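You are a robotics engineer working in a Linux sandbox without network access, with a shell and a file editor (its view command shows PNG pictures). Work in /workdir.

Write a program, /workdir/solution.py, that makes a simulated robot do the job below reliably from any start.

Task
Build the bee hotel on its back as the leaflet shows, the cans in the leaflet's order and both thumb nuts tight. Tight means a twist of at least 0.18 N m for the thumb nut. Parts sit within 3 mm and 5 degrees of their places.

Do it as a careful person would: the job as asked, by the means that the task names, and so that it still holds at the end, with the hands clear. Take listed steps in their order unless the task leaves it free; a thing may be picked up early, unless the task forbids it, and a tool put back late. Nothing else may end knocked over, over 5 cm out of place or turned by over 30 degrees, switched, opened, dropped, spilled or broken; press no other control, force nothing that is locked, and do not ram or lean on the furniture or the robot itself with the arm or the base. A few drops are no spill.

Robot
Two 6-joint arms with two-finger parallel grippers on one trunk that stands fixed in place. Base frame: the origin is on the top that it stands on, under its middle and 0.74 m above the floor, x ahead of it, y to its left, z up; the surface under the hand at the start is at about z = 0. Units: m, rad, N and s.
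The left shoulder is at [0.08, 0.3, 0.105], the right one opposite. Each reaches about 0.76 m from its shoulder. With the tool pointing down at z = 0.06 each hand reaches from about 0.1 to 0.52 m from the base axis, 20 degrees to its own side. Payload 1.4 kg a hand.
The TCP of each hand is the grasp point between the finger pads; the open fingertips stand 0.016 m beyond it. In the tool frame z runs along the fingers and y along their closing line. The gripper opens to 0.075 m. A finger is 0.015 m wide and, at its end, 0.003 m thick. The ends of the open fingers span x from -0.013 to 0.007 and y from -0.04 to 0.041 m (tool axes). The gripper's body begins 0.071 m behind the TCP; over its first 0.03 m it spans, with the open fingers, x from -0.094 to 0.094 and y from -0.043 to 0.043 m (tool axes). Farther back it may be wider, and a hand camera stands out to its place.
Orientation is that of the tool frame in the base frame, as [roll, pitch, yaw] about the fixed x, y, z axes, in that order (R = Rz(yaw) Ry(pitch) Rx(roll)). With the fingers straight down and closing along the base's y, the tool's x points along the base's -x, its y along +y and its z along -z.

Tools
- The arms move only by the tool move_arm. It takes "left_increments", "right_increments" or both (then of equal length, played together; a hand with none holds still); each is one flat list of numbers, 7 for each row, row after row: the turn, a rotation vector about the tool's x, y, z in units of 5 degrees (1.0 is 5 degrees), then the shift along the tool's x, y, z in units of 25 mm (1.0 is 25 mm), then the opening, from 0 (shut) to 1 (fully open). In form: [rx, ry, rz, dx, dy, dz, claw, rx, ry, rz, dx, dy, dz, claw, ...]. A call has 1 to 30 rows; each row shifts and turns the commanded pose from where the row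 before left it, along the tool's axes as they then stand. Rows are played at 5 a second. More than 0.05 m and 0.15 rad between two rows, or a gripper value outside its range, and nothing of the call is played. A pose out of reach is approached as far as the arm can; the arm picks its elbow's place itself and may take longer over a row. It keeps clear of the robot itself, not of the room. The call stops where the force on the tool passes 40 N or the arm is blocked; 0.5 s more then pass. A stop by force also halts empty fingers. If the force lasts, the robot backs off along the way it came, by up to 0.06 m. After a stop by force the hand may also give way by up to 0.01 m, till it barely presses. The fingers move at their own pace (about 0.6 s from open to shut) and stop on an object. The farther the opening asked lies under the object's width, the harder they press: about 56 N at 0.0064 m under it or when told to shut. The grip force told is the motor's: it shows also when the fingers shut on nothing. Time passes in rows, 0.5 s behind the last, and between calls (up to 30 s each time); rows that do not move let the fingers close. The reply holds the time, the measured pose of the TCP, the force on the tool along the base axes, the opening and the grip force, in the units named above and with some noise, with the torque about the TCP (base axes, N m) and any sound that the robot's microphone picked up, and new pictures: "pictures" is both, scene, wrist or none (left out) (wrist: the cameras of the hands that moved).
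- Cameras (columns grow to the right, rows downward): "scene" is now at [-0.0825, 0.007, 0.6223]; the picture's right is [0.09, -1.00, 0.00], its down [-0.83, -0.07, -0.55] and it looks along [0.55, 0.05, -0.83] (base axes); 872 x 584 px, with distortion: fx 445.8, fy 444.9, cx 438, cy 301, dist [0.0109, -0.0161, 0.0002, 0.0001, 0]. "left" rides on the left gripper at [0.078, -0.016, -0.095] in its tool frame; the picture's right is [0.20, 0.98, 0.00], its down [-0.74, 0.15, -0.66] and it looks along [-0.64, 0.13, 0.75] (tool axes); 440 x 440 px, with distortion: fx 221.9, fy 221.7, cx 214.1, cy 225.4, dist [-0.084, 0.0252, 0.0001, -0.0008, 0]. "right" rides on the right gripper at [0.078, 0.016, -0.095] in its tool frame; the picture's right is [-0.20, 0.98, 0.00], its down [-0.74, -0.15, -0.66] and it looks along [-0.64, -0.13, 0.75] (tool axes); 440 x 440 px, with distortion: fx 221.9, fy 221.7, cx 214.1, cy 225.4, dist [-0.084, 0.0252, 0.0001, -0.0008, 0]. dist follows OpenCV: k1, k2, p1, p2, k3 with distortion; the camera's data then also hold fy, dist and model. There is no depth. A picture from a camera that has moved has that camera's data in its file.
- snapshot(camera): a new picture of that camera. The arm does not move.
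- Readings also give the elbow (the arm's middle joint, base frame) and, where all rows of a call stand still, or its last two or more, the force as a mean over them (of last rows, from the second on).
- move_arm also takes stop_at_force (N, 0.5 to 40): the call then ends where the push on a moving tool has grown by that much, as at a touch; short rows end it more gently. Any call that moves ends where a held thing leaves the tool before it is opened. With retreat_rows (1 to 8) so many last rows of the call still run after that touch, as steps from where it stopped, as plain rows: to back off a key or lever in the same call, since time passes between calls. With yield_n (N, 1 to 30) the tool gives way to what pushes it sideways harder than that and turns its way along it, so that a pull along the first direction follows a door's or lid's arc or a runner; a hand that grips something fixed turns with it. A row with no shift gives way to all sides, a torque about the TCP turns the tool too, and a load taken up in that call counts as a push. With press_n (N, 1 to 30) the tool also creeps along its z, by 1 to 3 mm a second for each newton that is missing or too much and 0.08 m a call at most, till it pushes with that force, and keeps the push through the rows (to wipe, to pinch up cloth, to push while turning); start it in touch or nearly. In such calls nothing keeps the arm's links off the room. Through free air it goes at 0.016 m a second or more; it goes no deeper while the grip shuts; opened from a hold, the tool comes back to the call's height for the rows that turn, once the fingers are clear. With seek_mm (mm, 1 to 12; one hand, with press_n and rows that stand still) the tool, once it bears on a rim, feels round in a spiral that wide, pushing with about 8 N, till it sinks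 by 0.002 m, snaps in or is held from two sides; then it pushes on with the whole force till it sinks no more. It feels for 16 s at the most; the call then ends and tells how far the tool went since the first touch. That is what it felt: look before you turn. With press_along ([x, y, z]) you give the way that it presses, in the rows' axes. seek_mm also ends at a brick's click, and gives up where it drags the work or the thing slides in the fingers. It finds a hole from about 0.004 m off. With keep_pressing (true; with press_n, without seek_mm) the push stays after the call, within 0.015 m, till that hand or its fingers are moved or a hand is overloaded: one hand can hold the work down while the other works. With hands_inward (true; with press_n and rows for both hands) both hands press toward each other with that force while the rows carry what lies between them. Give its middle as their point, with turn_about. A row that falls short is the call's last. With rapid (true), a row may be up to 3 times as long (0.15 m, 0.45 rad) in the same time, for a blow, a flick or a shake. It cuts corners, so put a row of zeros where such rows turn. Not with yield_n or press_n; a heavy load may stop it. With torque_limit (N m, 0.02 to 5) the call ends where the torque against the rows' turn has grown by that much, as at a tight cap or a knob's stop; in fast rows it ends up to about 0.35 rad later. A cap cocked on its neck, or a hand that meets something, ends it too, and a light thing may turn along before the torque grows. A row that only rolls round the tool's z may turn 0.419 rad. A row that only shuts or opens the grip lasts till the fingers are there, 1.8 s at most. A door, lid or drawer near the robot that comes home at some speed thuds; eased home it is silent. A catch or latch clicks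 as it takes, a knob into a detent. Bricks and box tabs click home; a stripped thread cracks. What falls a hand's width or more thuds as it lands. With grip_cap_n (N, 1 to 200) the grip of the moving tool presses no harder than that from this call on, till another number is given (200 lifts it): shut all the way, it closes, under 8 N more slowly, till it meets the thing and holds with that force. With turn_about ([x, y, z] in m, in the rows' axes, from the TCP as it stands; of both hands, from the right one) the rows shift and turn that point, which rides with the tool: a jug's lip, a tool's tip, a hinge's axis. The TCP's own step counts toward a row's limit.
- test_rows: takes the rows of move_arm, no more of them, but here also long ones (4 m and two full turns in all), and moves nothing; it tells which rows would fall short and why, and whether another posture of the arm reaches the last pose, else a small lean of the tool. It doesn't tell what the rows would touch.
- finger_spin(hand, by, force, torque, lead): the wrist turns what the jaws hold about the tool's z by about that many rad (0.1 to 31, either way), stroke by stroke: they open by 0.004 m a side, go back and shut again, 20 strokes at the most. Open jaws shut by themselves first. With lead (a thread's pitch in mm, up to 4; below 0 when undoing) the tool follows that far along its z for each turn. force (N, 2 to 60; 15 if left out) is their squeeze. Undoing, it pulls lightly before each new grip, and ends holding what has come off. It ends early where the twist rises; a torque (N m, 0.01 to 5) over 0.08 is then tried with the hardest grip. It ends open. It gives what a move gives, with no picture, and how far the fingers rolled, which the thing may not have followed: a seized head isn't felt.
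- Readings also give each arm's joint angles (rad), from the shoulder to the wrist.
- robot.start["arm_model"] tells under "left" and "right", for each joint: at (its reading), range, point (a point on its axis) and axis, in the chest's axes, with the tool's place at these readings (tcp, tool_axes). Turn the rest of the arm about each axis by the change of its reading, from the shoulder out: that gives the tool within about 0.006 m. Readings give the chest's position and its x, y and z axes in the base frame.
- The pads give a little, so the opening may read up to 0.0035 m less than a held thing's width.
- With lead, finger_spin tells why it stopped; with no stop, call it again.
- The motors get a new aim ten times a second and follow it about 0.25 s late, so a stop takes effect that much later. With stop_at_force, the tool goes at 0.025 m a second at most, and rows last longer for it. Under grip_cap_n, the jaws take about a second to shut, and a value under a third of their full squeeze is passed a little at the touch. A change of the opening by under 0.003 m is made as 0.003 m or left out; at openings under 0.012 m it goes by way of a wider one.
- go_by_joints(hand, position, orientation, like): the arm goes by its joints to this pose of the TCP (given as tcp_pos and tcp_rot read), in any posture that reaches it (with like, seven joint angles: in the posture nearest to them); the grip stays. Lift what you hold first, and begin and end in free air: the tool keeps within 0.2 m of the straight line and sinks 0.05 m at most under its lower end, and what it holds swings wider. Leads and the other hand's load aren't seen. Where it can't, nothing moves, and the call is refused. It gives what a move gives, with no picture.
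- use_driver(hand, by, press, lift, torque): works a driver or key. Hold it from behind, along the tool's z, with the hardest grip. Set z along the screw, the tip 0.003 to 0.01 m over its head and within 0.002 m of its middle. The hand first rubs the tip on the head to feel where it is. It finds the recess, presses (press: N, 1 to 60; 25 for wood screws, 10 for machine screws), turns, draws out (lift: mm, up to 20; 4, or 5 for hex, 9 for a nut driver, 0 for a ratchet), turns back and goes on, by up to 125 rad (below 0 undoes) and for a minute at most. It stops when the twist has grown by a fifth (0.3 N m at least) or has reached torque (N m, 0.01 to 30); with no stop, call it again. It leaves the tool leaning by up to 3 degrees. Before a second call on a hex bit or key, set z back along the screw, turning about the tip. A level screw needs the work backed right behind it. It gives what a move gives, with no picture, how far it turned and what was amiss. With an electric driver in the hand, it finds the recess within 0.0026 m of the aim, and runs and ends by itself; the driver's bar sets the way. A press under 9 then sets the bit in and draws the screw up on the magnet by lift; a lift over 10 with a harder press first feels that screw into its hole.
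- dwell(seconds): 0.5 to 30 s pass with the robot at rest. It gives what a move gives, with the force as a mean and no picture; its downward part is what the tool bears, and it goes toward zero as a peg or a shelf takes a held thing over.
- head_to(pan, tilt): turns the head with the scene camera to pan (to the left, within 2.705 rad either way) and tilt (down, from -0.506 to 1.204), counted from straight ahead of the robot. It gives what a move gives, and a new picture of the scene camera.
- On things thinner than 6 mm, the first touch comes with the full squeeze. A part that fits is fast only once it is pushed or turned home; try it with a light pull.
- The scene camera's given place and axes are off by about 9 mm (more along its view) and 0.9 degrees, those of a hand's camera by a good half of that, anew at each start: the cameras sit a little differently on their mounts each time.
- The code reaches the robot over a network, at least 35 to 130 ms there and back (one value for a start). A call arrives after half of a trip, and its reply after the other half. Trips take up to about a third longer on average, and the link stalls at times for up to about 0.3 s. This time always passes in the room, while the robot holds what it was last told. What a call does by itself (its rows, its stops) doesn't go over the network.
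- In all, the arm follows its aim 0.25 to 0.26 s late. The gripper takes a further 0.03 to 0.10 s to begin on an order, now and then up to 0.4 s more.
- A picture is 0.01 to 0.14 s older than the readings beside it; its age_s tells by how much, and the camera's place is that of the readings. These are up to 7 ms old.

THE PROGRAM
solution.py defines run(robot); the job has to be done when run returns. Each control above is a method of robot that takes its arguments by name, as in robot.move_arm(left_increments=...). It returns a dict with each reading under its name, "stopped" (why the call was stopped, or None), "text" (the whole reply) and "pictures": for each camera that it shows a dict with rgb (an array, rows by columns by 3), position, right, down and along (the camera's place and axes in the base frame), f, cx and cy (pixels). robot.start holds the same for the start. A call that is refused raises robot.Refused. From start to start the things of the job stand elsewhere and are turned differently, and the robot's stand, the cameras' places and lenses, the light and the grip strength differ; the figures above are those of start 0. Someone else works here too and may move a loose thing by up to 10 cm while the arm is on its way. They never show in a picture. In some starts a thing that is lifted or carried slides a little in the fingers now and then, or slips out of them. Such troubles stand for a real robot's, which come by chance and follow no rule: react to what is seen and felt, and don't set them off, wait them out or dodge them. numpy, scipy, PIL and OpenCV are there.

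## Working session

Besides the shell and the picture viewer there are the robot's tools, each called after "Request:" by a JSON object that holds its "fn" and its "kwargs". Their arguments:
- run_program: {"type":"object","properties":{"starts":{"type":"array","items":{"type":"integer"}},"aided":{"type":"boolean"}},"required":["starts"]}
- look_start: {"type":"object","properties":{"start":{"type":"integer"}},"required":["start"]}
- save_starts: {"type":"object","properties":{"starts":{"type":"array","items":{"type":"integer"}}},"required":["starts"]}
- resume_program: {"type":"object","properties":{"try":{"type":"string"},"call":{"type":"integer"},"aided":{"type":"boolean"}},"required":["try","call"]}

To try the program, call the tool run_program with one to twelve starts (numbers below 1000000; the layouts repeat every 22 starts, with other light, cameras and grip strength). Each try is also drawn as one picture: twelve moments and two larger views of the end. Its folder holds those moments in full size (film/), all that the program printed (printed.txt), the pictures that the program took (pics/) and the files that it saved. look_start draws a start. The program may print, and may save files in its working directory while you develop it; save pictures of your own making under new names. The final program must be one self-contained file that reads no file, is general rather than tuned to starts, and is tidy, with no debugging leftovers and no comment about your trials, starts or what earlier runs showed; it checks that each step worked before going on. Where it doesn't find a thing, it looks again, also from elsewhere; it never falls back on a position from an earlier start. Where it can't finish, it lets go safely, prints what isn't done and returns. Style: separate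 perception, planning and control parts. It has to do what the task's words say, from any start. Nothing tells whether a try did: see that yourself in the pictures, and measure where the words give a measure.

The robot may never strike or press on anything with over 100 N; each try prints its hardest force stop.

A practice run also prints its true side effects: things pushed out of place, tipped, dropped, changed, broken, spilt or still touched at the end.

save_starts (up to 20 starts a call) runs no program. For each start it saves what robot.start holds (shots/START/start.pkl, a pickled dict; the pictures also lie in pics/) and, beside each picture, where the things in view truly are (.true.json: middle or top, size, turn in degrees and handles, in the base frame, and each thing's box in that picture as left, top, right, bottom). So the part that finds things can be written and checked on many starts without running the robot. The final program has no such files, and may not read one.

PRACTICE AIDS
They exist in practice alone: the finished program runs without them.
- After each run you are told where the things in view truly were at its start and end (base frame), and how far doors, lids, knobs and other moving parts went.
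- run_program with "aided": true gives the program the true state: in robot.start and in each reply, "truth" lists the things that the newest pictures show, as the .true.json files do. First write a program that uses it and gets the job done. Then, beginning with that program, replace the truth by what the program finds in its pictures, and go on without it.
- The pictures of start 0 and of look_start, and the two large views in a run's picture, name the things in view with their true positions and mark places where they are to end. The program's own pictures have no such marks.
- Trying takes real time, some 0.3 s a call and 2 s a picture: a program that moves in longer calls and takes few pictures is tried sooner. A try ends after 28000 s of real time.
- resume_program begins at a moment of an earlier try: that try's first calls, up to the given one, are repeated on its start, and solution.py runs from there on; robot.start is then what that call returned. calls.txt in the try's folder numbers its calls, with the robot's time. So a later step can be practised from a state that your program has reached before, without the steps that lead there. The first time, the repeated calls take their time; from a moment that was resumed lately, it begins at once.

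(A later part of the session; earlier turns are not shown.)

```bash
cd /workdir; cat src/h_plan.py src/i_control.py
```

```text
# ======================================================================================
# Planning: room round the things, grips and routes
# ======================================================================================

class Stuck(Exception):
    """A step cannot be done."""


def skin(solids, pitch):
    """Points about a pitch apart all over the faces of some solids."""
    points = [solid.corners for solid in solids]
    for solid in solids:
        for triangle in solid.corners[ConvexHull(solid.corners).simplices]:
            count = math.ceil(1.5 * np.ptp(triangle, axis=0).max() / pitch) + 1
            shares = np.array([(i, j, count - i - j) for i in range(count + 1) for j in range(count + 1 - i)])
            points.append(shares @ triangle / count)
    points = np.vstack(points)
    first = np.unique(np.round(points / pitch), axis=0, return_index=True)[1]
    return points[np.union1d(first, np.arange(sum(len(solid.corners) for solid in solids)))]


@functools.lru_cache(maxsize=None)
def gripper_skin(opening):
    """Points on the fingertips, and on the rest of the hand that faces the work."""
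    solids = gripper_solids(opening)
    body = np.vstack([skin(solids[2:4], 13), skin(solids[4:], 18)])
    return skin(solids[:2], 6), body[body[:, 2] > -125]


@functools.lru_cache(maxsize=None)
def thing_skin(kind):
    points = skin(kind.shape.solids, float(np.clip(np.ptp(kind.shape.corners(), axis=0).max() / 12, 6, 9)))
    return points[points[:, 2] < 0.3 * kind.height + 6]


class Room:
    """The heights of all that stands on the table, each grown sideways by several margins."""

    MARGINS = np.array([0, 1, 2, 3, 5, 8, 12, 18])
    CORNER, SIZE = np.array([-150, -800]), np.array([900, 1600])

    def __init__(self, world, without=()):
        heights = np.zeros(self.SIZE, np.uint8)
        placed = [(solid, np.eye(4)) for solid in FIXTURES]
        placed += [(solid, thing.pose()) for thing in world.things
                   if thing not in without and not isinstance(thing.parent, Tool) for solid in thing.kind.shape.solids]
        for solid, pose in placed:
            self.raise_to(heights, solid, pose)
        layers = [heights]
        for step in np.diff(self.MARGINS):
            layers.append(cv2.dilate(layers[-1], cv2.getStructuringElement(cv2.MORPH_ELLIPSE, (2 * step + 1,) * 2)))
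        self.layers = np.stack(layers, -1).reshape(-1, len(layers))

    def raise_to(self, heights, solid, pose):
        corners = apply(pose, solid.corners)
        cells = np.clip(np.round(corners[:, :2] - self.CORNER), 0, self.SIZE - 1).astype(np.int32)
        low, high = cells.min(0), cells.max(0) + 1
        mask = np.zeros(high - low, np.uint8)
        cv2.fillConvexPoly(mask, cv2.convexHull(np.ascontiguousarray((cells - low)[:, ::-1])), 1)
        x, y = np.ogrid[low[0]:high[0], low[1]:high[1]]
        top = np.full(mask.shape, min(corners[:, 2].max(), 255))
        for a, b, c, d in solid.planes @ inverse(pose):
            if c > 0.3:
                top = np.minimum(top, -(a * (x + self.CORNER[0]) + b * (y + self.CORNER[1]) + d) / c)
        window = heights[low[0]:high[0], low[1]:high[1]]
        np.maximum(window, (np.maximum(top, 0) + 0.5).astype(np.uint8) * mask, out=window)

    def around(self, poses, points, upward=1.0):
        """For each pose, the margin that its points keep; upward scales the margin from below. -1 if they touch."""
        points = (points @ np.swapaxes(poses[..., :3, :3], -1, -2) + poses[..., None, :3, 3]).astype(np.float32)
        cells = np.clip(points[..., :2] - (self.CORNER - 0.5), 0, self.SIZE - 1).astype(np.int32)
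        heights = self.layers[cells[..., 0] * self.SIZE[1] + cells[..., 1]]
        kept = ((points[..., 2:] - heights).min(-2) >= upward * self.MARGINS).sum(-1)
        return np.r_[-1, self.MARGINS][kept]

    def headroom(self, kind, pose, margin):
        """How far a part has to rise from a pose until it has this margin all round."""
        rises = np.arange(0, 130, 2.0)
        poses = np.array([shifted(pose, (rise + 1) * UP) for rise in rises])
        return rises[np.argmax(self.around(poses, thing_skin(kind), 0.0) >= margin)]

    def for_hand(self, poses, opening, upward=1.0):
        tips, body = gripper_skin(round(opening))
        return self.around(poses, tips, upward), self.around(poses, body)


def hand_pose(place, heading, pitch):
    """The fingers point down, leaning by pitch towards the heading, which the camera faces too."""
    return pose_of(turn([0, 0, heading]) @ turn([0, -pitch, 0]) @ np.diag([-1.0, 1, -1]), place)


def grip_on(kind, hold, pitch):
    """The tool in a thing's axes, with the fingertips as deep as its kind takes."""
    x, y, heading = hold
    pinch = 5.0 if kind.depth < 13 else 7.0
    height = kind.height - kind.depth + pinch * math.cos(pitch) + 7.5 * abs(math.sin(pitch))
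    return hand_pose((x, y, height), heading, pitch) @ pose_of(None, (pinch - FINGERTIP) * UP)


def approach_opening(kind):
    return min(FULL_OPENING, kind.width + 12)


def release_opening(kind):
    return kind.width + 5.5


@dataclass
class Seat:
    """Where a part belongs, and how far it goes down from the rim to get there."""
    owner: Thing
    local: np.ndarray
    depth: float

    def pose(self):
        return self.owner.pose() @ self.local if self.owner else self.local


@dataclass
class Plan:
    hand: str
    grip: np.ndarray    # the tool in the part's axes
    cost: float


class Planner:
    PITCHES = np.array([-24, -12, 0, 6, 12, 18, 24, 30, 35]) * DEG
    SPARE = 0.025       # the least distance of a joint from its limits

    def __init__(self, world):
        self.world = world

    def costs(self, room, hand, poses, opening, rise):
        """What it costs to work with the tool at each pose and to leave it straight up; infinite where it cannot."""
        tool, costs = self.world.tools[hand], np.full(poses.shape[:-2], np.inf)
        joints, spare = tool.joints_for(np.stack([poses, level_pose(0, 0, rise) @ poses]))
        joints, spare = joints[0], spare.min(0)
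        reached = spare > self.SPARE
        if reached.any():
            tips, body = room.for_hand(poses[reached], opening, 0.0)
            crowding = np.interp(tips, (0, 1, 3, 5), (12, 5, 1, 0)) + np.interp(body, (3, 8, 12, 18), (8, 2, 0.5, 0))
            costs[reached] = np.where((tips < 0) | (body < 3), np.inf, crowding) + np.interp(
                spare[reached], (self.SPARE, 0.06, 0.12), (3, 0.7, 0)) + 0.15 * joints[reached, 5] ** 2
        return costs

    def grips(self, kind):
        """All grips, by hold and pitch, and then by the turns that leave the part the same."""
        grips = np.array([grip_on(kind, hold, pitch) for hold in kind.holds for pitch in self.PITCHES])
        return kind.turns() @ grips[:, None]

    def pick_costs(self, room, hand, part):
        sunk = max(0.0, part.parent.top()[2] - part.pose()[2, 3]) if isinstance(part.parent, Thing) else 0.0
        return self.costs(room, hand, part.pose() @ self.grips(part.kind), approach_opening(part.kind), max(sunk + 8, 22))

    def place_costs(self, room, hand, kind, seat):
        rise = room.headroom(kind, seat.pose(), 4) + 6
        return self.costs(room, hand, seat.pose() @ self.grips(kind), release_opening(kind), rise).min(1)

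    def combine(self, hand, kind, picks, places):
        leaning = np.tile((self.PITCHES / (20 * DEG)) ** 2, len(kind.holds))
        totals = picks + (places + leaning)[:, None]
        best = np.unravel_index(totals.argmin(), totals.shape)
        return Plan(hand, self.grips(kind)[best], totals[best])

    def transfers(self, room, parts, seats):
        """The best way to bring each part to each seat with one hand."""
        kind = parts[0].kind
        picks = {hand: [self.pick_costs(room, hand, part) for part in parts] for hand in HANDS}
        places = {hand: [self.place_costs(room, hand, kind, seat) for seat in seats] for hand in HANDS}
        return [[min((self.combine(hand, kind, picks[hand][i], places[hand][j]) for hand in HANDS), key=lambda plan: plan.cost)
                 for j in range(len(seats))] for i in range(len(parts))]

    def turn_at(self, room, hand, seat):
        """The turn of the held part in its seat that suits the hand best."""
        part = self.world.tools[hand].held
        turns = part.kind.turns()
        costs = self.costs(room, hand, seat.pose() @ turns @ inverse(part.local), release_opening(part.kind),
                           room.headroom(part.kind, seat.pose(), 4) + 5)
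        return turns[costs.argmin()], costs.min()

    def reachable(self, hand, pose, pivot):
        """Joints for a pose, leaned outwards about a point of the tool as little as the arm needs; None if that fails."""
        tool, point = self.world.tools[hand], apply(pose, pivot)
        axis = np.cross(unit((pose[:3, 3] - tool.linkage.base) * (1, 1, 0)), UP)
        leaned = np.tile(pose, (31, 1, 1))
        leaned[:, :3, :3] = Rotation.from_rotvec(np.outer(np.arange(31) * 1.5 * DEG, axis)).as_matrix() @ pose[:3, :3]
        leaned[:, :3, 3] = point - leaned[:, :3, :3] @ pivot
        joints, spare = tool.joints_for(leaned)
        return joints[np.argmax(spare > 0.02)] if (spare > 0.02).any() else None

    def lowest_point(self, hand):
        """The middle of the held part's foot, or of the fingertips, in the tool's axes."""
        part = self.world.tools[hand].held
        return part.local[:3, 3] if part else FINGERTIP * UP

    def leg_cost(self, room, hand, start, end):
        """The length of a straight move of the joints, plus a toll wherever it comes close to something."""
        tool = self.world.tools[hand]
        length = np.abs((end - start) * (420, 350, 300, 200, 150, 90)).max()
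        poses = tool.pose_at(np.linspace(start, end, 2 + int(length / 6)))
        tips, body = room.for_hand(poses, tool.opening)
        kept = np.minimum(tips, body)
        if tool.held:
            kept = np.minimum(kept, room.around(poses @ tool.held.local, thing_skin(tool.held.kind)))
        return length + np.interp(kept, (-1, 0, 3, 8, 12, 18), (3000, 500, 120, 30, 8, 0)).sum()

    def route(self, room, hand, goal):
        """Joint postures that lead from where the arm is to the goal, round and over the things."""
        tool, pivot = self.world.tools[hand], self.lowest_point(hand)

        def detours(joints):
            pose = tool.pose_at(joints)
            inward = unit((tool.linkage.base - pose[:3, 3]) * (1, 1, 0))
            room_inward = max(0.0, np.linalg.norm((tool.linkage.base - pose[:3, 3])[:2]) - 230)
            moves = [(up, min(back, room_inward)) for up, back in ((25, 0), (50, 0), (80, 0), (115, 0), (50, 50), (90, 70), (130, 140))]
            vias = [self.reachable(hand, shifted(pose, up * UP + back * inward), pivot) for up, back in moves]
            return [(0.0, joints)] + [(self.leg_cost(room, hand, joints, via), via) for via in vias if via is not None]

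        start, best, least = tool.joints(), None, np.inf
        if self.leg_cost(room, hand, start, goal) < 60:
            return [goal]
        pairs = sorted(itertools.product(detours(start), detours(goal)), key=lambda pair: pair[0][0] + pair[1][0])
        for (first_cost, first), (last_cost, last) in pairs:
            if first_cost + last_cost + 300 * abs(first[0] - last[0]) < least:
                cost = first_cost + last_cost + self.leg_cost(room, hand, first, last)
                if cost < least:
                    best, least = [first, last, goal], cost
        note("route", hand, least)  #dev
        return best

    def parked(self, hand):
        """A posture that is out of the other arm's way and out of the scene camera's view."""
        tool, side = self.world.tools[hand], 1 if hand == "left" else -1
        heading = side * 65 * DEG
        place = tool.linkage.base + (230 * math.cos(heading), 230 * math.sin(heading), 175)
        return self.reachable(hand, hand_pose(place, heading, 0), np.zeros(3))

    def viewpoint(self, room, hand, point, roll=0.0, distance=130.0):
        """Joints from which the hand's camera sees a point beyond the fingertips, with the wrist rolled; None if none."""
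        tool = self.world.tools[hand]
        heading = math.atan2(*(point - tool.linkage.base)[1::-1])
        options = list(itertools.product((0, 12, 24, 36), (-60, -25, 10, -110), (1.0, 1.3, 0.8), (0, -0.4, 0.4)))
        poses = np.array([pose_of(turn([0, 0, heading]) @ turn([0, -lean * DEG, 0]), point)
                          @ hand_pose((0, 0, 0), roll + extra, 0) @ pose_of(None, (-ahead, 0, -distance * scale))
                          for lean, ahead, scale, extra in options])
        joints, spare = tool.joints_for(poses)
        good = (spare > 0.04) & (np.minimum(*room.for_hand(level_pose(0, 0, -15) @ poses, tool.opening)) >= 18)
        return joints[good.argmax()] if good.any() else None


# ======================================================================================
# Control: moving the soft arms to where they are truly wanted
# ======================================================================================

class Link:
    """Passes calls to the robot, and their replies to the world."""

    def __init__(self, robot, world):
        self.robot, self.world = robot, world

    def call(self, name, **arguments):
        reply = getattr(self.robot, name)(**arguments)
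        note("call", name, arguments, reply)  #dev
        return reply, self.world.take(reply)

    def picture(self, camera):
        return self.call("snapshot", camera=camera)[1][camera]

    def turn_head(self, pan, tilt):
        self.call("head_to", pan=pan, tilt=tilt)
        return self.picture("scene")


class Arm:
    """One arm. Its joints stick within a band round their command, so each command leads by that band."""

    FRICTION = np.array([0.32, 0.66, 0.57, 0.4, 0.36, 0.32]) * DEG
    GIVE = np.array([0.29, 0.1, 0.08, 0.13, 0.16, 0.12]) * DEG     # steps this small need only part of the lead

    def __init__(self, link, hand, start):
        self.link, self.hand, self.tool = link, hand, link.world.tools[hand]
        self.command, self.opening = read_pose(start, hand), FULL_OPENING
        self.bias = np.zeros(6)

    def commands_for(self, path):
        """The joint commands that bring the arm through true joint postures, and the readings to expect."""
        readings = path - self.tool.error(path)
        steps = np.diff(np.vstack([self.tool.reading, readings]), axis=0)
        commands = readings + self.bias + self.FRICTION * np.tanh(steps / self.GIVE)
        return np.clip(commands, self.tool.linkage.low + 0.003, self.tool.linkage.high - 0.003), readings

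    def learn(self, wanted):
        """Shifts later commands by some of what the last one fell short."""
        short = wanted - self.tool.reading
        self.bias = np.clip(self.bias + short * np.interp(np.abs(short), (0.2 * DEG, 0.6 * DEG), (0.2, 0.7)), -0.05, 0.05)

    def send(self, poses, openings=None, **options):
        """Plays rows through commanded poses of the tool; gives the last reply."""
        rows = []
        for pose, opening in zip(poses, [self.opening] * len(poses) if openings is None else openings):
            parts = math.ceil(max(1e-9, *np.linalg.norm(twist_between(self.command, pose).reshape(2, 3), axis=1) / (0.14, 45)))
            for left in range(parts, 0, -1):
                step = twist_between(self.command, pose) / left
                rows.append([*(step[:3] / (5 * DEG)), *(step[3:] / 25), opening / FULL_OPENING])
                self.command, self.opening = twisted(self.command, step), opening
        for first in range(0, len(rows), 30):
            flat = [float(value) for row in rows[first:first + 30] for value in row]
            reply = self.link.call("move_arm", **{f"{self.hand}_increments": flat}, **options)[0]
            if reply["stopped"] or any("out of reach" in key for key in reply):
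                self.command = read_pose(reply, self.hand)
                break
        return reply

    def follow(self, path, opening=None, **options):
        """Goes through true joint postures, one a row."""
        commands, readings = self.commands_for(np.array(path))
        start = self.tool.reading  #dev
        reply = self.send(self.tool.linkage.forward(commands), None if opening is None else [opening] * len(path), **options)
        note("follow", self, readings[-1] - start, readings[-1] - self.tool.reading)  #dev
        return reply

    def travel(self, postures, opening=None):
        """Moves the joints from posture to posture, easing in and out of each."""
        path, here = [], self.tool.joints()
        for posture in postures:
            length = np.abs((posture - here) * (420, 350, 300, 220, 220, 200)).max()
            if length > 0.01:
                shares = np.linspace(0, 1, 2 + int(length / 32 + math.sqrt(length / 30)))[1:]
                path += [here + (posture - here) * (0.5 * share + 0.5 * share ** 2 * (3 - 2 * share)) for share in shares]
            here = posture
        return self.follow(path or [here], opening)

    def line(self, goal, step=8.0, **options):
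        """Moves the tool along a straight line to a true pose."""
        here = self.tool.pose()
        twist = twist_between(here, goal)
        count = math.ceil(max(np.linalg.norm(twist[3:]) / step, np.linalg.norm(twist[:3]) / 0.08, 1e-9))
        poses = np.array([twisted(here, twist * (index + 1) / count) for index in range(count)])
        return self.follow(self.tool.joints_for(poses)[0], **options)

    def nudge(self, goal, free=True):
        """A short step to a true pose. It goes by the joints, which is the most exact way."""
        (command,), (reading,) = self.commands_for(self.tool.joints_for(goal[None])[0])
        pose = self.tool.linkage.forward(command)
        start = self.tool.reading  #dev
        try:
            reply = self.link.call("go_by_joints", hand=self.hand, position=(pose[:3, 3] / 1000).tolist(),
                                   orientation=Rotation.from_matrix(pose[:3, :3]).as_euler("xyz").tolist(),
                                   like=np.insert(command, 2, 0).tolist())[0]
            self.command = read_pose(reply, self.hand) if reply["stopped"] else pose
        except self.link.robot.Refused as refusal:
            note("refused", str(refusal))  #dev
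            reply = self.send([pose])
        if free and not reply["stopped"]:
            self.learn(reading)
        note("follow", self, reading - start, reading - self.tool.reading)  #dev
        return reply

    def miss(self, goal, points):
        """How far the worst of some points of the tool lies sideways from where it should be, and how far above."""
        offsets = apply(self.tool.pose(), points) - apply(goal, points)
        return np.linalg.norm(offsets[:, :2], axis=1).max(), offsets[:, 2].mean()

    def settle(self, goal, points, tolerance, tries=4):
        """Nudges until the points lie within tolerance sideways."""
        for _ in range(tries):
            self.nudge(goal)
            sideways, upward = self.miss(goal, points)
            note("settle", self, sideways, upward)  #dev
            if sideways < tolerance and abs(upward) < 0.5 + tolerance:
                break

    def set_fingers(self, opening, **options):
        return self.send([self.command] * 2, [opening] * 2, **options)
```

```bash
cd /workdir; cat src/j_job.py; cat solution.py; cat dev.py off.py plot.py mont.py; ls runs; ls runs/011*/ | head -30
```

```text
# ======================================================================================
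# The job
# ======================================================================================

class Job:
    def __init__(self, robot):
        self.world = World(robot.start)
        note("world", self.world)  #dev
        self.link = Link(robot, self.world)
        self.planner = Planner(self.world)
        self.arms = {hand: Arm(self.link, hand, robot.start) for hand in HANDS}
        self.first_views = self.world.take(robot.start)
        self.colours = None

    def go(self, hand, goal):
        return self.arms[hand].travel(self.planner.route(Room(self.world), hand, goal))

    def park(self, hand):
        goal = self.planner.parked(hand)
        if np.abs(goal - self.world.tools[hand].joints()).max() > 0.1:
            self.go(hand, goal)

    def survey(self):
        world = self.world
        for hand in HANDS:
            world.see_fingers(self.first_views[hand])
        world.discover(self.first_views["scene"], 0.15)
        for hand in HANDS:
            self.park(hand)
        for pan, tilt, merit in ((0.45, 1.0, 0.1), (-0.45, 1.0, 0.1), (0.0, 1.0, 0.0)):
            view = self.link.turn_head(pan, tilt)
            world.see_all(view)
            world.discover(view, merit)
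            if world.one(LEAFLET) and not self.colours:
                self.colours = world.can_order(view)
        for hand in HANDS:
            for roll in (0.0, -0.9, 0.9):
                goal = self.planner.viewpoint(Room(world), hand, apply(world.one(FRAME).pose(), (-20, 0, 40)), roll)
                if goal is not None:
                    self.go(hand, goal)
                    view = self.link.picture(hand)
                    world.see_fingers(view)
                    world.see_all(view)
                    world.discover(view, 0.05)
            self.park(hand)
        note("survey", self.colours, [kind.name for kind in world.missing()])  #dev

    # ---------------------------------------------------------------- looking

    def look(self, hand, first=(), leeway=None):
        """Takes a picture with a hand. Gives whether each of the first things was seen."""
        world, view = self.world, self.link.picture(hand)
        world.see_all(view, first)
        return [world.see(view, thing, leeway) for thing in first]

    # ---------------------------------------------------------------- handling

    def rise(self, hand, height):
        """Lifts the hand straight up, leaning it only where the arm is too short."""
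        arm, pivot = self.arms[hand], self.planner.lowest_point(hand)
        start = arm.tool.pose()
        steps = np.linspace(0, height, 2 + int(height / 10))[1:]
        path = [self.planner.reachable(hand, shifted(start, step * UP), pivot) for step in steps]
        return arm.follow([joints for joints in path if joints is not None] or [arm.tool.joints()])

    def approach(self, hand, pose, opening=None):
        for other in HANDS:
            if other != hand:
                self.park(other)
        goal = self.planner.reachable(hand, pose, self.planner.lowest_point(hand))
        if opening is not None and abs(opening - self.arms[hand].opening) > 1:
            self.arms[hand].set_fingers(opening)
        return self.go(hand, goal)

    def pick(self, hand, part, grip):
        arm, kind, world = self.arms[hand], part.kind, self.world
        tips = np.array([(0, -kind.width / 2, 10), (0, kind.width / 2, 10)])

        def above(height):
            return shifted(part.pose() @ grip, height * UP)

        self.approach(hand, above(kind.depth + 25), approach_opening(kind))
        seen = self.look(hand, [part], spread((0.3, 0.3, 3 if kind.period else 0.01), (4, 4, 0.3)))
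        note("pick", kind.name, hand, seen, part.pose(), "pitch", (math.pi - lean_of(grip)) / DEG)  #dev
        arm.settle(above(kind.depth + 6), tips, 1.5)
        self.look(hand, [part])
        arm.line(above(4))
        arm.settle(above(0), tips, 1.2, 3)
        arm.set_fingers(0)
        note("width", arm.tool.opening)  #dev
        sunk = max(0.0, part.parent.top()[2] - part.pose()[2, 3]) if isinstance(part.parent, Thing) else 0.0
        world.grasp(hand, part)
        self.rise(hand, sunk + 14)
        seen = self.look(hand, [part], spread(3, 3))
        note("held", seen, inverse(part.local))  #dev

    def place(self, hand, seat):
        arm, world = self.arms[hand], self.world
        part = arm.tool.held
        kind, room = part.kind, Room(world)
        twist, cost = self.planner.turn_at(room, hand, seat)
        clear = room.headroom(kind, seat.pose(), 6)
        foot = kind.shape.corners()
        foot = foot[foot[:, 2] < foot[:, 2].min() + 0.1] * (1 if kind.period else 0)

        def above(height):
            return shifted(seat.pose() @ twist @ inverse(part.local), height * UP)

        def miss():
            return arm.miss(above(0), apply(part.local, foot))

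        def look():
            world.belief.loosen(part.span, spread(0.2, 0.2))
            anchors = [seat.owner] if seat.owner else []
            return self.look(hand, [*anchors, part], spread(2, 2))

        note("place", kind.name, cost, seat.pose(), "clear", clear)  #dev
        self.approach(hand, above(max(clear, seat.depth) + 14))
        look()
        arm.settle(above(max(clear, seat.depth) + 8), apply(part.local, foot), 1.5)
        if clear > seat.depth + 4:
            look()
            arm.line(above(seat.depth + 9))
        for attempt in range(6):
            look()
            arm.settle(above(seat.depth + 2.5), apply(part.local, foot), 0.8, 3)
            arm.nudge(above(seat.depth - 4), free=False)
            note("  enter", miss(), seat.depth)  #dev
            if miss()[1] > seat.depth - 2.5:
                arm.nudge(above(seat.depth - 9), free=False)
                note("  enter", miss(), seat.depth)  #dev
            if miss()[1] < seat.depth - 2.5:
                break
            look()
            arm.nudge(above(seat.depth + 7))
        arm.line(above(-1), 6)
        note("  down", miss())  #dev
        for _ in range(2):
            arm.nudge(above(-5), free=False)
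            note("  down", miss())  #dev
        look()
        note("  seen", miss())  #dev
        arm.nudge(shifted(arm.tool.pose(), 0.3 * UP), free=False)
        arm.set_fingers(release_opening(kind))
        world.release(hand, seat.owner)
        self.rise(hand, kind.depth + 18)
        seen = self.look(hand, [part], spread(2, 3))
        note("placed", seen, twist_between(seat.pose() @ twist, part.pose()) / np.r_[DEG, DEG, DEG, 1, 1, 1])  #dev

    def fit_parts(self, parts, seats):
        parts, seats = list(parts), list(seats)
        while seats:
            self.world.see_all(self.link.picture("scene"))
            plans = self.planner.transfers(Room(self.world), parts, seats)
            costs = np.array([[min(plan.cost, 1e3) for plan in row] for row in plans])
            i, j = max(zip(*linear_sum_assignment(costs ** 2)), key=lambda pair: costs[pair])
            note("plan", parts[i].kind.name, plans[i][j].hand, costs[i, j])  #dev
            part, seat, plan = parts.pop(i), seats.pop(j), plans[i][j]
            if plan.cost < 100:
                self.pick(plan.hand, part, plan.grip)
                self.place(plan.hand, seat)

    def in_frame(self, x, y, rim):
        return Seat(self.world.one(FRAME), level_pose(x, y, FLOOR), rim - FLOOR)

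    def build(self):
        world = self.world
        self.fit_parts(world.all_of(DIVIDER), [self.in_frame(x, 0, WALL) for x in SLOTS])
        self.fit_parts(world.all_of(BLOCK), [self.in_frame(*BLOCK_SPOT, WALL)])
        self.fit_parts(world.all_of(CANE), [Seat(world.one(BLOCK), level_pose(x, y, BLOCK.height - BLOCK_HOLE_DEPTH),
                                                 BLOCK_HOLE_DEPTH) for x, y in BLOCK_HOLES])
        for colour, spot in zip(self.colours, CAN_SPOTS):
            self.fit_parts(world.all_of(CANS[colour]), [self.in_frame(*spot, WALL)])
        self.fit_parts(world.all_of(CORK), [self.in_frame(*hole, SHELF) for hole in CORK_HOLES])
        self.fit_parts(world.all_of(LOG), [self.in_frame(*LOG_HOLE, SHELF)])
        self.fit_parts(world.all_of(ROOF), [Seat(world.one(FRAME), level_pose(STUDS[0][0], 0, WALL), STUD_TOP - WALL)])
import sys; sys.path.insert(0,'/workdir')
import devrun, traceback, pickle
from devrun import note,L,ps,np
def run(robot):
    m=devrun.load(); out=[]
    try:
        job=m.Job(robot); job.survey(); w=job.world; fr=w.one(m.FRAME); rng=np.random.default_rng(0)
        for h,hd,pitch,off in (('left',-1.45,0,(-50,0,105)),('right',0.8,.4,(-50,-30,120))):
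            arm=job.arms[h]; G=m.hand_pose(m.apply(fr.pose(),off),hd,pitch); job.approach(h,G); job.look(h,[fr]); G=arm.tool.pose()
            for k in range(50):
                if k%10: arm.nudge(m.shifted(G,rng.normal(0,1,3)*(1.2,1.2,4)-(0,0,3)))
                v=job.link.picture(h); exp,sl=w.belief.relative(w.cameras[h],fr)
                f=m.best_fit(v,fr.kind.shape,exp,m.spread(1,3),w.blockers(h,[fr]))
                out.append((h,arm.tool.reading.copy(),fr.pose()@m.inverse(f.pose),f.score,f.information,arm.tool.root.pose(),w.cameras[h].local.copy(),arm.tool.lag.copy(),arm.tool.torques(arm.tool.reading),fr.pose()))
    except Exception: traceback.print_exc()
    pickle.dump((out,{k:v for k,v in robot.start.items() if k!='pictures'}),open('id.pkl','wb'))
    devrun.finish()
import glob,pickle,json,sys
import numpy as np
exec(compile(''.join(open(f).read() for f in sorted(glob.glob('/workdir/src/*.py'))),'all','exec'))
np.set_printoptions(precision=2,suppress=True,linewidth=220)
from mont import mont
def draw(view,items,s=2,gam=0.75):
    im=(255*(view.rgb[:,:,::-1]/255.)**gam).astype(np.uint8)
    im=cv2.resize(im,None,fx=s,fy=s,interpolation=cv2.INTER_CUBIC)
    for px,col in items:
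        for p in px: cv2.circle(im,tuple(np.round(((p+0.5)*s-0.5)*16).astype(int).tolist()),12,col,-1,cv2.LINE_AA,4)
    return im
def rpose(r,h): return pose_of(Rotation.from_euler('xyz',r[h+'_tcp_rot']).as_matrix(),np.array(r[h+'_tcp_pos'])*1e3)
def nominal_mounts():
    out={}
    for h in ('left','right'):
        Ms=[]
        for s in range(22):
            d=pickle.load(open(f'/workdir/shots/{s}/start.pkl','rb')); Ms.append(inverse(rpose(d,h))@View(h,d['pictures'][h]).read_pose)
        out[h]=twisted(Ms[0],np.mean([twist_between(Ms[0],M) for M in Ms],0))
    return out
from dev import *
def load_view(run,name):
    j=json.load(open(f'/workdir/runs/{run}/pics/{name}.json')); j['rgb']=cv2.imread(f'/workdir/runs/{run}/pics/{name}.png')[:,:,::-1]
    return View(name.split('_')[1],j)
import cv2,numpy as np
def panel(series,w=560,h=260,xl=None,yl=None,title='',lines=True):
    im=np.full((h,w,3),255,np.uint8); X=np.concatenate([s[0] for s in series]); Y=np.concatenate([s[1] for s in series])
    xl=xl or (X.min(),X.max()); yl=yl or (Y.min(),Y.max())
    f=lambda x,y:np.c_[(np.asarray(x)-xl[0])/(xl[1]-xl[0]+1e-9)*(w-40)+30,h-10-(np.asarray(y)-yl[0])/(yl[1]-yl[0]+1e-9)*(h-20)].astype(np.int32)
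    for y in np.linspace(*yl,9): p=f([xl[0],xl[1]],[y,y]); cv2.polylines(im,[p],False,(225,225,225)); cv2.putText(im,'%.3g'%y,(0,int(p[0,1])),0,.33,(0,0,0))
    for (x,y),c in zip(series,[(200,0,0),(0,0,220),(0,150,0),(0,150,200),(150,0,150),(0,0,0)]):
        if lines: cv2.polylines(im,[f(x,y)],False,c,1,cv2.LINE_AA)
        for p in f(x,y): cv2.circle(im,tuple(p.tolist()),1+(not lines),c,-1)
    cv2.putText(im,title,(w//2,12),0,.45,(0,0,0)); return im
def sheet(ps,cols,out='/workdir/tmp/a.png'):
    while len(ps)%cols: ps.append(ps[0]*0)
    cv2.imwrite(out,np.vstack([np.hstack(ps[i:i+cols]) for i in range(0,len(ps),cols)]))
import sys,cv2,numpy as np
def mont(ims,cols,out,scale=1,labels=None):
    r=[]
    for i,im in enumerate(ims):
        if isinstance(im,str):
            lab=im.split('/')[-1][:-4]; im=cv2.imread(im)
        else: lab=labels[i] if labels else str(i)
        if scale!=1: im=cv2.resize(im,None,fx=scale,fy=scale,interpolation=cv2.INTER_CUBIC if scale>1 else cv2.INTER_AREA)
        im=im.copy(); cv2.putText(im,lab,(4,16),0,0.55,(255,0,255),1,cv2.LINE_AA); r.append(im)
    h=max(i.shape[0] for i in r);w=max(i.shape[1] for i in r)
    r=[cv2.copyMakeBorder(i,0,h-i.shape[0],0,w-i.shape[1],0) for i in r]
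    while len(r)%cols: r.append(r[0]*0)
    cv2.imwrite(out,np.vstack([np.hstack(r[i:i+cols]) for i in range(0,len(r),cols)]))
if __name__=='__main__': mont(sys.argv[4:],int(sys.argv[2]),sys.argv[1],float(sys.argv[3]))
003_start0
004_start0
004_start1
004_start2
005_start0
005_start1
005_start10
006_start0
007_start0
008_start0
009_start0
010_start0
011_start0
012_start0
012_start2
all.py
calls.txt
film
film.png
log.txt
ov
pics
printed.txt
record.pkl
solution.py
```

View /workdir/start0/pics/000_scene.png

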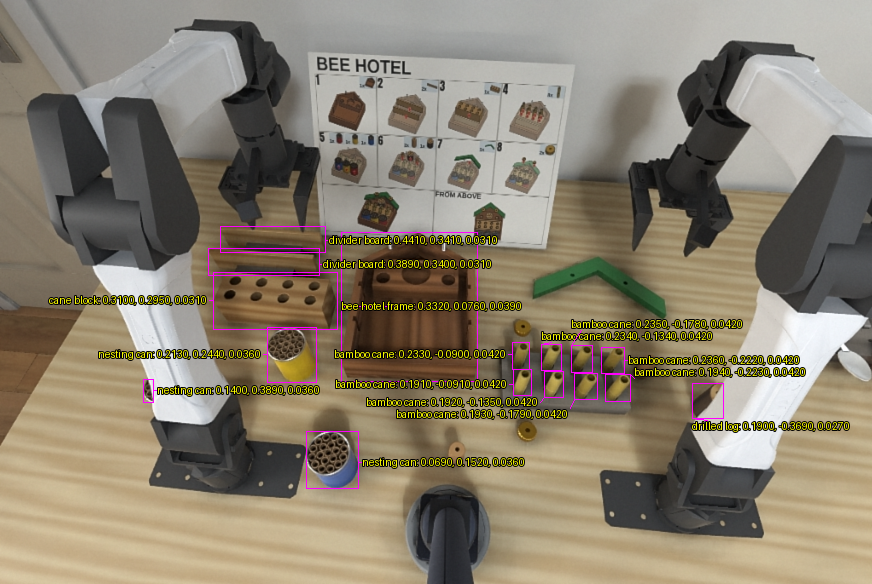

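```bash
cd /workdir; grep -v "     mv\|sightings" runs/011_start0/log.txt | sed -n 60,260p | cut -c1-170; cat runs/011_start0/printed.txt
```

```text
  10   27.2    see left yellow can 0.77 s2 n45 [-0.04 -0.07 0.01 | -0.1 -0.3 -0.2]
  10   27.2    see left thumb nut 0.72 s1 n49 [-0.02 -0.00 0.01 | -0.1 -0.1 0.2]
  10   27.2 route left 87.87
  12   30.0    fingers left 0.86 s0
  12   30.0    see left frame 0.79 s3 n418 [-0.17 0.08 -0.10 | -0.0 -0.3 -0.2]
  12   30.0    see left leaflet 0.56 s2 n137 [0.03 -0.06 -0.09 | 0.0 -0.2 0.1]
  12   30.0    see left block 0.84 s1 n63 [-0.01 -0.01 -0.02 | -0.0 0.2 0.1]
  12   30.0    see left yellow can 0.78 s1 n37 [-0.03 -0.01 -0.01 | 0.1 0.2 -0.1]
  12   30.0    see left thumb nut 0.67 s1 n49 [-0.03 0.01 -0.03 | -0.3 -0.0 0.2]
  12   30.0   adopt cork (92.6 -2.5 0.0 y-0.0 l0.0) merit 0.16
  12   30.0 route left 168.64
  14   34.7    fingers left 0.82 s0
  14   34.7    see left frame 0.76 s5 n445 [0.07 0.14 -0.00 | -0.5 0.2 -0.7]
  14   34.7    see left leaflet 0.72 s1 n75 [-0.02 -0.01 -0.04 | -0.0 -0.2 0.0]
  14   34.7    see left rack 0.78 s2 n46 [0.00 0.00 -0.00 | -0.1 -0.4 -0.2]
  14   34.7    see left block 0.77 s2 n274 [0.08 0.00 -0.04 | 0.1 0.0 0.3]
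  14   34.7    see left yellow can 0.62 s2 n89 [-0.02 -0.01 0.01 | -0.3 0.1 0.1]
  14   34.7    see left thumb nut 0.70 s0 n48 [0.00 -0.00 -0.00 | 0.0 0.0 -0.0]
  14   34.7 route left 769.56
  15   41.8 route right 873.18
  18   49.9    fingers right 0.89 s0
  18   49.9    see right frame 0.82 s2 n440 [-1.61 -0.74 1.28 | 0.3 -12.6 1.7]
  18   49.9    see right leaflet 0.48 s2 n151 [-0.15 -0.02 0.07 | 0.1 -0.0 0.1]
  18   49.9    see right block 0.79 s0 n28 [-0.00 -0.00 -0.00 | -0.1 0.0 0.0]
  18   49.9    see right roof 0.49 s1 n12 [0.01 -0.01 -0.00 | 0.1 0.3 -0.2]
  18   49.9    see right yellow can 0.69 s1 n72 [-0.00 0.02 -0.02 | -0.3 -0.1 0.2]
  18   49.9    see right thumb nut 0.75 s1 n49 [0.02 -0.03 -0.06 | -0.2 0.3 -0.2]
  18   49.9   adopt red can (136.4 390.7 0.0 y0.0 l0.0) merit 0.09
  18   49.9 route right 80.99
  20   52.7    fingers right 0.89 s0
  20   52.7    see right frame 0.81 s5 n453 [0.14 0.15 0.09 | -1.0 1.2 0.1]
  20   52.7    see right leaflet 0.57 s0 n106 [0.01 -0.00 -0.01 | 0.1 -0.1 -0.0]
  20   52.7    see right rack 0.78 s0 n63 [-0.00 -0.01 0.03 | -0.1 -0.1 0.0]
  20   52.7    see right block 0.83 s4 n219 [0.05 -0.04 0.04 | -0.4 0.2 0.5]
  20   52.7    see right yellow can 0.73 s1 n69 [-0.02 -0.03 -0.00 | -0.1 0.0 -0.1]
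  20   52.7    see right thumb nut 0.74 s0 n49 [-0.00 -0.00 -0.00 | 0.0 -0.1 0.1]
  20   52.7 route right 167.83
  22   57.1    fingers right 0.86 s0
  22   57.1    see right frame 0.84 s10 n453 [0.06 -0.18 0.06 | 1.2 -0.4 -0.4]
  22   57.1    see right leaflet 0.71 s2 n142 [-0.03 0.05 0.06 | -0.2 0.1 -0.2]
  22   57.1    see right rack 0.70 s1 n30 [-0.01 0.01 0.07 | -0.2 0.1 -0.1]
  22   57.1    see right yellow can 0.55 s0 n71 [-0.01 -0.02 0.01 | -0.1 -0.1 -0.1]
  22   57.1    see right blue can 0.92 s1 n28 [-0.01 -0.01 -0.02 | 0.2 0.2 -0.2]
  22   57.1 route right 860.53
  24   65.5 survey ['blue', 'yellow', 'red'] []
  25   65.5    see scene frame 0.78 s0 n546 [-0.01 -0.03 -0.00 | 0.1 -0.0 -0.1]
  25   65.5    see scene leaflet 0.65 s0 n389 [0.02 0.00 0.01 | 0.0 -0.0 0.0]
  25   65.5    see scene rack 0.63 s0 n114 [0.01 -0.00 -0.01 | 0.1 0.0 0.1]
  25   65.5    see scene block 0.83 s0 n307 [0.01 -0.01 -0.00 | -0.0 0.0 0.1]
  25   65.5    see scene stand 0.88 s0 n37 [0.00 -0.01 0.03 | -0.2 0.0 -0.0]
  25   65.5    see scene roof 0.87 s0 n177 [-0.01 -0.01 -0.01 | -0.1 0.0 0.1]
  25   65.5    see scene yellow can 0.68 s0 n89 [0.01 0.02 0.00 | 0.1 -0.0 0.0]
  25   65.5    see scene blue can 0.74 s0 n88 [-0.01 0.01 0.00 | -0.0 0.0 -0.0]
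  25   65.5    see scene log 0.81 s0 n92 [0.01 0.00 -0.00 | -0.0 -0.0 0.0]
  25   65.5    see scene thumb nut 0.79 s0 n49 [0.00 0.00 -0.00 | 0.0 -0.0 0.0]
  25   65.5    see scene thumb nut 0.81 s0 n32 [0.00 0.00 0.00 | -0.0 -0.1 0.0]
  25   65.5    see scene cork 0.62 s0 n63 [0.01 -0.00 -0.00 | 0.0 0.0 -0.0]
  25   65.5 plan divider left 1000.00
  26   65.5    see scene frame 0.78 s0 n546 [-0.01 -0.03 0.01 | 0.0 0.0 -0.1]
  26   65.5    see scene leaflet 0.64 s0 n389 [0.01 0.00 0.01 | 0.0 -0.0 0.0]
  26   65.5    see scene rack 0.62 s0 n115 [0.01 -0.00 -0.01 | 0.1 0.0 0.0]
  26   65.5    see scene block 0.83 s0 n307 [0.01 -0.01 -0.00 | -0.0 0.0 0.1]
  26   65.5    see scene stand 0.89 s0 n37 [0.00 -0.01 0.03 | -0.1 0.0 -0.0]
  26   65.5    see scene roof 0.87 s0 n177 [-0.01 -0.01 -0.01 | -0.1 0.0 0.1]
  26   65.5    see scene yellow can 0.68 s0 n89 [0.01 0.02 0.00 | 0.1 -0.0 0.0]
  26   65.5    see scene blue can 0.74 s0 n88 [-0.01 0.01 0.00 | -0.0 0.0 -0.0]
  26   65.5    see scene log 0.81 s0 n92 [0.01 0.00 -0.00 | -0.0 0.0 0.0]
  26   65.5    see scene thumb nut 0.79 s0 n49 [0.00 0.00 -0.00 | 0.0 0.0 0.0]
  26   65.5    see scene thumb nut 0.79 s0 n32 [0.00 0.00 0.00 | -0.0 -0.0 -0.0]
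  26   65.5    see scene cork 0.62 s0 n63 [0.01 -0.00 -0.00 | -0.0 0.0 -0.0]
  26   65.5 plan divider left 0.82
  27   67.3 route left 350.96
  29   71.0    see left block 0.85 s5 n219 [-0.21 0.11 -0.10 | -0.9 -4.7 -0.2]
  29   71.0    see left stand 0.29 s1 n84 [0.04 -0.02 0.03 | -0.2 -0.3 0.2]
  29   71.0    see left red can 0.70 s1 n57 [-0.02 -0.03 0.00 | 1.4 -0.3 -0.2]
  29   71.0    see left divider 0.48 s10 n51 [0.01 0.72 -0.13 | 1.3 0.2 -0.3]
  29   71.0    see left divider 0.61 s0 n51 [0.02 -0.09 0.15 | 2.2 0.6 -0.1] loose
  29   71.0 pick divider left [True] (388.6 344.5 7.9 y0.2 l0.1) pitch 0.00
  30   72.0     settle 0.13 -0.32
  31   72.0    see left block 0.82 s6 n210 [0.03 0.03 -0.05 | 0.8 -0.1 -0.2]
  31   72.0    see left stand 0.31 s2 n76 [0.04 -0.01 0.01 | -0.2 -0.3 0.2]
  31   72.0    see left red can 0.72 s1 n48 [-0.00 -0.01 -0.01 | 0.3 0.1 -0.1]
  31   72.0    see left divider 0.49 s1 n54 [0.10 -0.13 0.06 | 0.3 0.1 -0.2]
  33   74.1     settle 0.21 1.22
  34   75.2 width 7.20
  36   76.4    see left block 0.82 s9 n214 [-0.02 0.04 -0.06 | -0.8 -0.4 0.4]
  36   76.4    see left stand 0.22 s0 n78 [-0.01 -0.00 0.02 | 0.1 -0.0 -0.1]
  36   76.4    see left red can 0.70 s1 n51 [0.00 0.00 0.01 | -0.2 -0.1 0.1]
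  36   76.4    see left divider 0.62 s2 n43 [0.88 0.06 -0.16 | -0.5 -0.9 0.0]
  36   76.4 held [True] (0.4 1.6 45.9 y-89.9 l179.1)
  36   76.4 place divider 0.06 (277.3 75.7 10.6 y2.9 l0.0) clear 46.00
  36   76.4 route left 608.96
  39   85.7    see left leaflet 0.25 s0 n123 [0.03 -0.02 -0.01 | 0.1 0.1 0.0]
  39   85.7    see left rack 0.61 s9 n44 [-0.13 -0.06 0.05 | -0.1 -1.0 -1.2]
  39   85.7    see left thumb nut 0.71 s5 n49 [-0.01 -0.05 0.07 | 1.1 -0.3 -0.2]
  39   85.7    see left cork 0.75 s1 n61 [-0.00 -0.01 -0.00 | 1.7 -0.1 -0.0]
  39   85.7    see left frame 0.80 s24 n421 [0.07 0.17 0.14 | 0.7 0.4 -0.8]
  39   85.7    see left frame 0.81 s0 n420 [0.16 0.20 0.17 | 0.7 0.5 -0.9] loose
  39   85.7    see left divider 0.68 s6 n43 [-0.34 0.41 0.15 | 0.3 -0.4 -0.0]
  40   86.6     settle 1.72 -1.86
  41   87.4     settle 1.48 -1.47
  42   87.4    see left leaflet 0.33 s1 n110 [-0.04 -0.06 -0.03 | 0.1 -0.3 0.3]
  42   87.4    see left rack 0.85 s8 n40 [0.10 0.06 -0.04 | 0.2 0.9 0.9]
  42   87.4    see left thumb nut 0.64 s2 n49 [-0.01 0.03 -0.03 | -0.4 -0.0 0.3]
  42   87.4    see left cork 0.68 s5 n59 [0.02 0.02 0.01 | -0.7 0.2 0.2]
  42   87.4    see left frame 0.80 s11 n413 [-0.10 -0.01 -0.12 | 0.1 -0.1 0.9]
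  42   87.4    see left divider 0.72 s1 n43 [-0.08 0.26 0.07 | 0.1 -0.1 0.0]
  43   88.3     settle 1.25 -0.85
  44   89.2     settle 1.29 -0.57
  45   90.0     settle 0.92 0.47
  46   90.8   enter [ 2.59 44.  ] 45.00
  47   91.5   enter [ 2.19 42.09] 45.00
  48   93.7   down [ 3.04 20.85]
  49   94.5   down [ 2.93 20.72]
  50   95.2   down [ 3.01 20.77]
  51   95.2    see left leaflet 0.30 s1 n88 [-0.01 0.01 0.04 | 0.0 0.4 -0.0]
  51   95.2    see left rack 0.86 s2 n24 [-0.01 -0.01 -0.02 | 0.7 -0.3 -0.0]
  51   95.2    see left thumb nut 0.64 s1 n49 [-0.01 0.01 -0.01 | -0.3 0.0 0.2]
  51   95.2    see left cork 0.84 s0 n18 [0.00 0.00 0.00 | 0.0 0.1 -0.0]
  51   95.2    see left frame 0.83 s22 n333 [-0.07 0.07 -0.09 | -0.6 -1.0 -1.0]
  51   95.2    see left frame 0.83 s1 n336 [-0.13 0.07 -0.09 | -0.6 -1.0 -1.1] loose
  51   95.2    see left divider 0.14 s0 n37 [0.01 0.05 0.04 | 0.2 -0.0 -0.0]
  51   95.2    see left divider 0.65 s2 n41 [-0.64 -0.19 1.48 | 0.3 2.3 -0.4] loose
  51   95.2   seen [ 4.8  21.37]
  55   98.6    see left frame 0.80 s37 n378 [0.02 -0.07 0.01 | -0.5 0.8 1.6]
  55   98.6    see left leaflet 0.38 s1 n122 [0.06 0.01 -0.07 | -0.2 -0.1 -0.3]
  55   98.6    see left rack 0.83 s5 n37 [0.00 -0.02 0.01 | 0.4 0.2 0.5]
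  55   98.6    see left thumb nut 0.78 s0 n13 [0.00 0.00 -0.01 | -0.1 -0.0 -0.0]
  55   98.6    see left thumb nut 0.65 s2 n49 [-0.01 0.02 -0.01 | -0.3 -0.0 0.3]
  55   98.6    see left cork 0.63 s3 n55 [0.00 -0.00 -0.00 | -0.5 0.1 0.1]
  55   98.6    see left divider 0.66 s1 n52 [0.25 -0.36 -0.11 | 0.1 -0.6 -1.2]
  55   98.6 placed [True] [ 0.13  1.11  1.86 -1.44 -1.99 21.48]
  56   98.6    see scene frame 0.78 s4 n169 [-0.03 0.02 -0.04 | 0.1 0.6 0.1]
  56   98.6    see scene leaflet 0.48 s0 n121 [-0.02 0.02 0.01 | -0.0 -0.0 0.0]
  56   98.6    see scene rack 0.62 s0 n118 [0.01 -0.00 -0.00 | 0.1 0.0 0.0]
  56   98.6    see scene block 0.83 s0 n181 [-0.00 -0.00 0.01 | -0.0 0.0 0.0]
  56   98.6    see scene stand 0.90 s1 n33 [0.02 -0.01 -0.02 | -0.1 -0.2 -0.1]
  56   98.6    see scene roof 0.88 s0 n177 [-0.01 -0.00 -0.00 | -0.1 -0.0 0.1]
  56   98.6    see scene yellow can 0.66 s0 n89 [0.01 0.02 0.00 | 0.1 -0.0 0.0]
  56   98.6    see scene blue can 0.74 s0 n88 [-0.00 0.01 -0.00 | -0.0 0.0 -0.0]
  56   98.6    see scene log 0.81 s0 n92 [0.01 0.00 -0.00 | -0.0 -0.0 0.0]
  56   98.6    see scene thumb nut 0.80 s0 n49 [0.00 0.00 0.00 | 0.0 0.0 0.0]
  56   98.6    see scene thumb nut 0.79 s0 n34 [0.00 0.00 -0.00 | -0.0 -0.0 -0.0]
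  56   98.6    see scene cork 0.63 s0 n63 [0.01 -0.00 -0.00 | -0.0 -0.0 -0.0]
  56   98.6 plan block left 1000.00
  57   98.6    see scene frame 0.77 s1 n168 [-0.01 -0.01 -0.04 | 0.0 0.1 0.0]
  57   98.6    see scene leaflet 0.49 s0 n121 [-0.02 0.02 0.01 | -0.0 -0.0 0.0]
  57   98.6    see scene rack 0.64 s0 n118 [0.01 -0.00 -0.00 | 0.1 0.0 0.0]
  57   98.6    see scene block 0.83 s0 n181 [-0.00 -0.00 0.01 | -0.0 0.0 0.0]
  57   98.6    see scene stand 0.91 s1 n33 [0.01 -0.01 -0.02 | -0.1 -0.1 -0.1]
  57   98.6    see scene roof 0.88 s0 n177 [-0.01 -0.01 -0.01 | -0.0 -0.0 0.1]
  57   98.6    see scene yellow can 0.66 s0 n89 [0.01 0.02 0.00 | 0.1 -0.0 0.0]
  57   98.6    see scene blue can 0.75 s0 n88 [-0.00 0.01 0.00 | 0.0 -0.0 -0.0]
  57   98.6    see scene log 0.80 s0 n92 [0.01 0.00 -0.00 | -0.0 0.0 0.0]
  57   98.6    see scene thumb nut 0.79 s0 n49 [0.00 0.00 0.00 | 0.0 -0.0 0.0]
  57   98.6    see scene thumb nut 0.80 s0 n34 [0.00 0.00 -0.00 | -0.0 -0.0 -0.0]
  57   98.6    see scene cork 0.63 s0 n63 [0.00 -0.00 -0.00 | -0.0 -0.0 -0.0]
  57   98.6 plan cane left 0.86
  58  100.5 route left 234.57
  60  103.4    see left frame 0.68 s1 n58 [-0.10 -0.00 0.03 | 0.1 -0.2 0.2]
  60  103.4    see left rack 0.55 s1 n115 [0.04 0.01 0.02 | -0.2 -0.2 0.3]
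  60  103.4    see left roof 0.80 s1 n140 [0.02 0.02 -0.02 | 0.2 0.2 0.1]
  60  103.4    see left log 0.73 s1 n27 [0.01 -0.00 0.02 | 0.3 -0.1 -0.2]
  60  103.4    see left thumb nut 0.60 s1 n49 [0.01 -0.00 0.00 | 0.2 -0.1 0.2]
  60  103.4    see left thumb nut 0.67 s4 n48 [-0.00 -0.01 -0.01 | 0.5 -0.0 -0.2]
  60  103.4    see left cork 0.58 s0 n41 [0.00 -0.00 -0.00 | 0.0 0.0 -0.1]
  60  103.4    see left cane 0.83 s1 n66 [-0.15 0.01 -0.00 | -0.4 -0.1 -0.0]
  60  103.4 pick cane left [True] (193.3 -132.4 6.0 y-178.7 l0.1) pitch 12.00
  61  104.3     settle 0.99 0.07
  62  104.3    see left frame 0.79 s1 n41 [0.05 -0.00 -0.06 | -0.1 0.2 -0.1]
  62  104.3    see left rack 0.51 s1 n113 [0.02 -0.01 0.02 | 0.2 -0.1 0.1]
  62  104.3    see left roof 0.79 s6 n137 [-0.01 -0.04 -0.01 | 0.3 0.3 0.7]
  62  104.3    see left log 0.81 s1 n19 [-0.00 -0.00 0.02 | 0.3 -0.1 -0.1]
  62  104.3    see left thumb nut 0.61 s3 n49 [0.01 -0.00 0.00 | 0.2 -0.1 0.3]
  62  104.3    see left thumb nut 0.61 s2 n48 [-0.00 -0.00 -0.00 | 0.3 -0.0 -0.1]
  62  104.3    see left cork 0.56 s0 n37 [0.01 -0.00 -0.00 | 0.0 0.0 -0.1]
  62  104.3    see left cane 0.76 s1 n66 [0.03 0.05 0.00 | -0.3 -0.2 0.1]
  64  106.4     settle 1.16 -1.63
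  65  107.6 width 14.50
  67  108.9    see left frame 0.75 s2 n46 [0.05 -0.01 -0.05 | -0.3 -0.3 -0.2]
  67  108.9    see left rack 0.54 s1 n110 [0.02 -0.00 0.03 | -0.2 -0.1 0.2]
  67  108.9    see left roof 0.79 s3 n150 [-0.00 0.04 -0.02 | -0.2 -0.2 -0.4]
  67  108.9    see left log 0.83 s0 n58 [0.00 -0.00 0.00 | 0.1 -0.0 -0.1]
  67  108.9    see left thumb nut 0.72 s1 n49 [0.00 -0.01 -0.00 | 0.0 -0.2 0.1]
  67  108.9    see left thumb nut 0.72 s0 n48 [-0.00 -0.00 0.01 | 0.0 -0.1 -0.0]
  67  108.9    see left cane 0.69 s1 n59 [1.21 0.02 0.03 | 0.4 0.2 0.1]
  67  108.9 held [True] (0.2 -1.3 72.5 y-75.1 l169.4)
  67  108.9 place cane 0.00 (323.3 234.7 7.2 y0.2 l0.0) clear 54.00
  67  108.9 route left 507.20
  69  113.8    see left frame 0.76 s29 n354 [-0.24 -0.30 -0.19 | 0.3 -1.0 1.6]
  69  113.8    see left leaflet 0.50 s1 n175 [-0.01 -0.03 -0.03 | -0.1 -0.2 -0.0]
  69  113.8    see left stand 0.83 s6 n64 [0.00 0.00 0.10 | -0.7 -0.0 -0.2]
  69  113.8    see left block 0.78 s5 n271 [-0.02 -0.05 -0.06 | -0.1 0.4 0.1]
  69  113.8    see left cane 0.68 s1 n59 [0.01 0.01 -0.00 | -0.3 -0.0 0.1]
  70  114.7     settle 0.73 -0.84
  71  114.7    see left frame 0.76 s12 n346 [-0.11 -0.11 -0.06 | 0.3 -0.7 0.9]
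  71  114.7    see left leaflet 0.50 s0 n169 [0.00 -0.01 -0.02 | -0.1 -0.2 -0.0]
  71  114.7    see left stand 0.84 s1 n64 [0.02 -0.01 0.03 | 0.1 -0.2 0.1]
  71  114.7    see left yellow can 0.07 s0 n12 [-0.00 -0.01 -0.01 | -0.1 0.0 -0.0]
  71  114.7    see left block 0.78 s4 n269 [-0.02 -0.07 -0.03 | -0.3 0.1 -0.1]
  71  114.7    see left cane 0.66 s0 n60 [-0.02 -0.03 0.00 | -0.0 -0.1 0.1]
calls 108 clock 153.4 real 126 cpu 15
```

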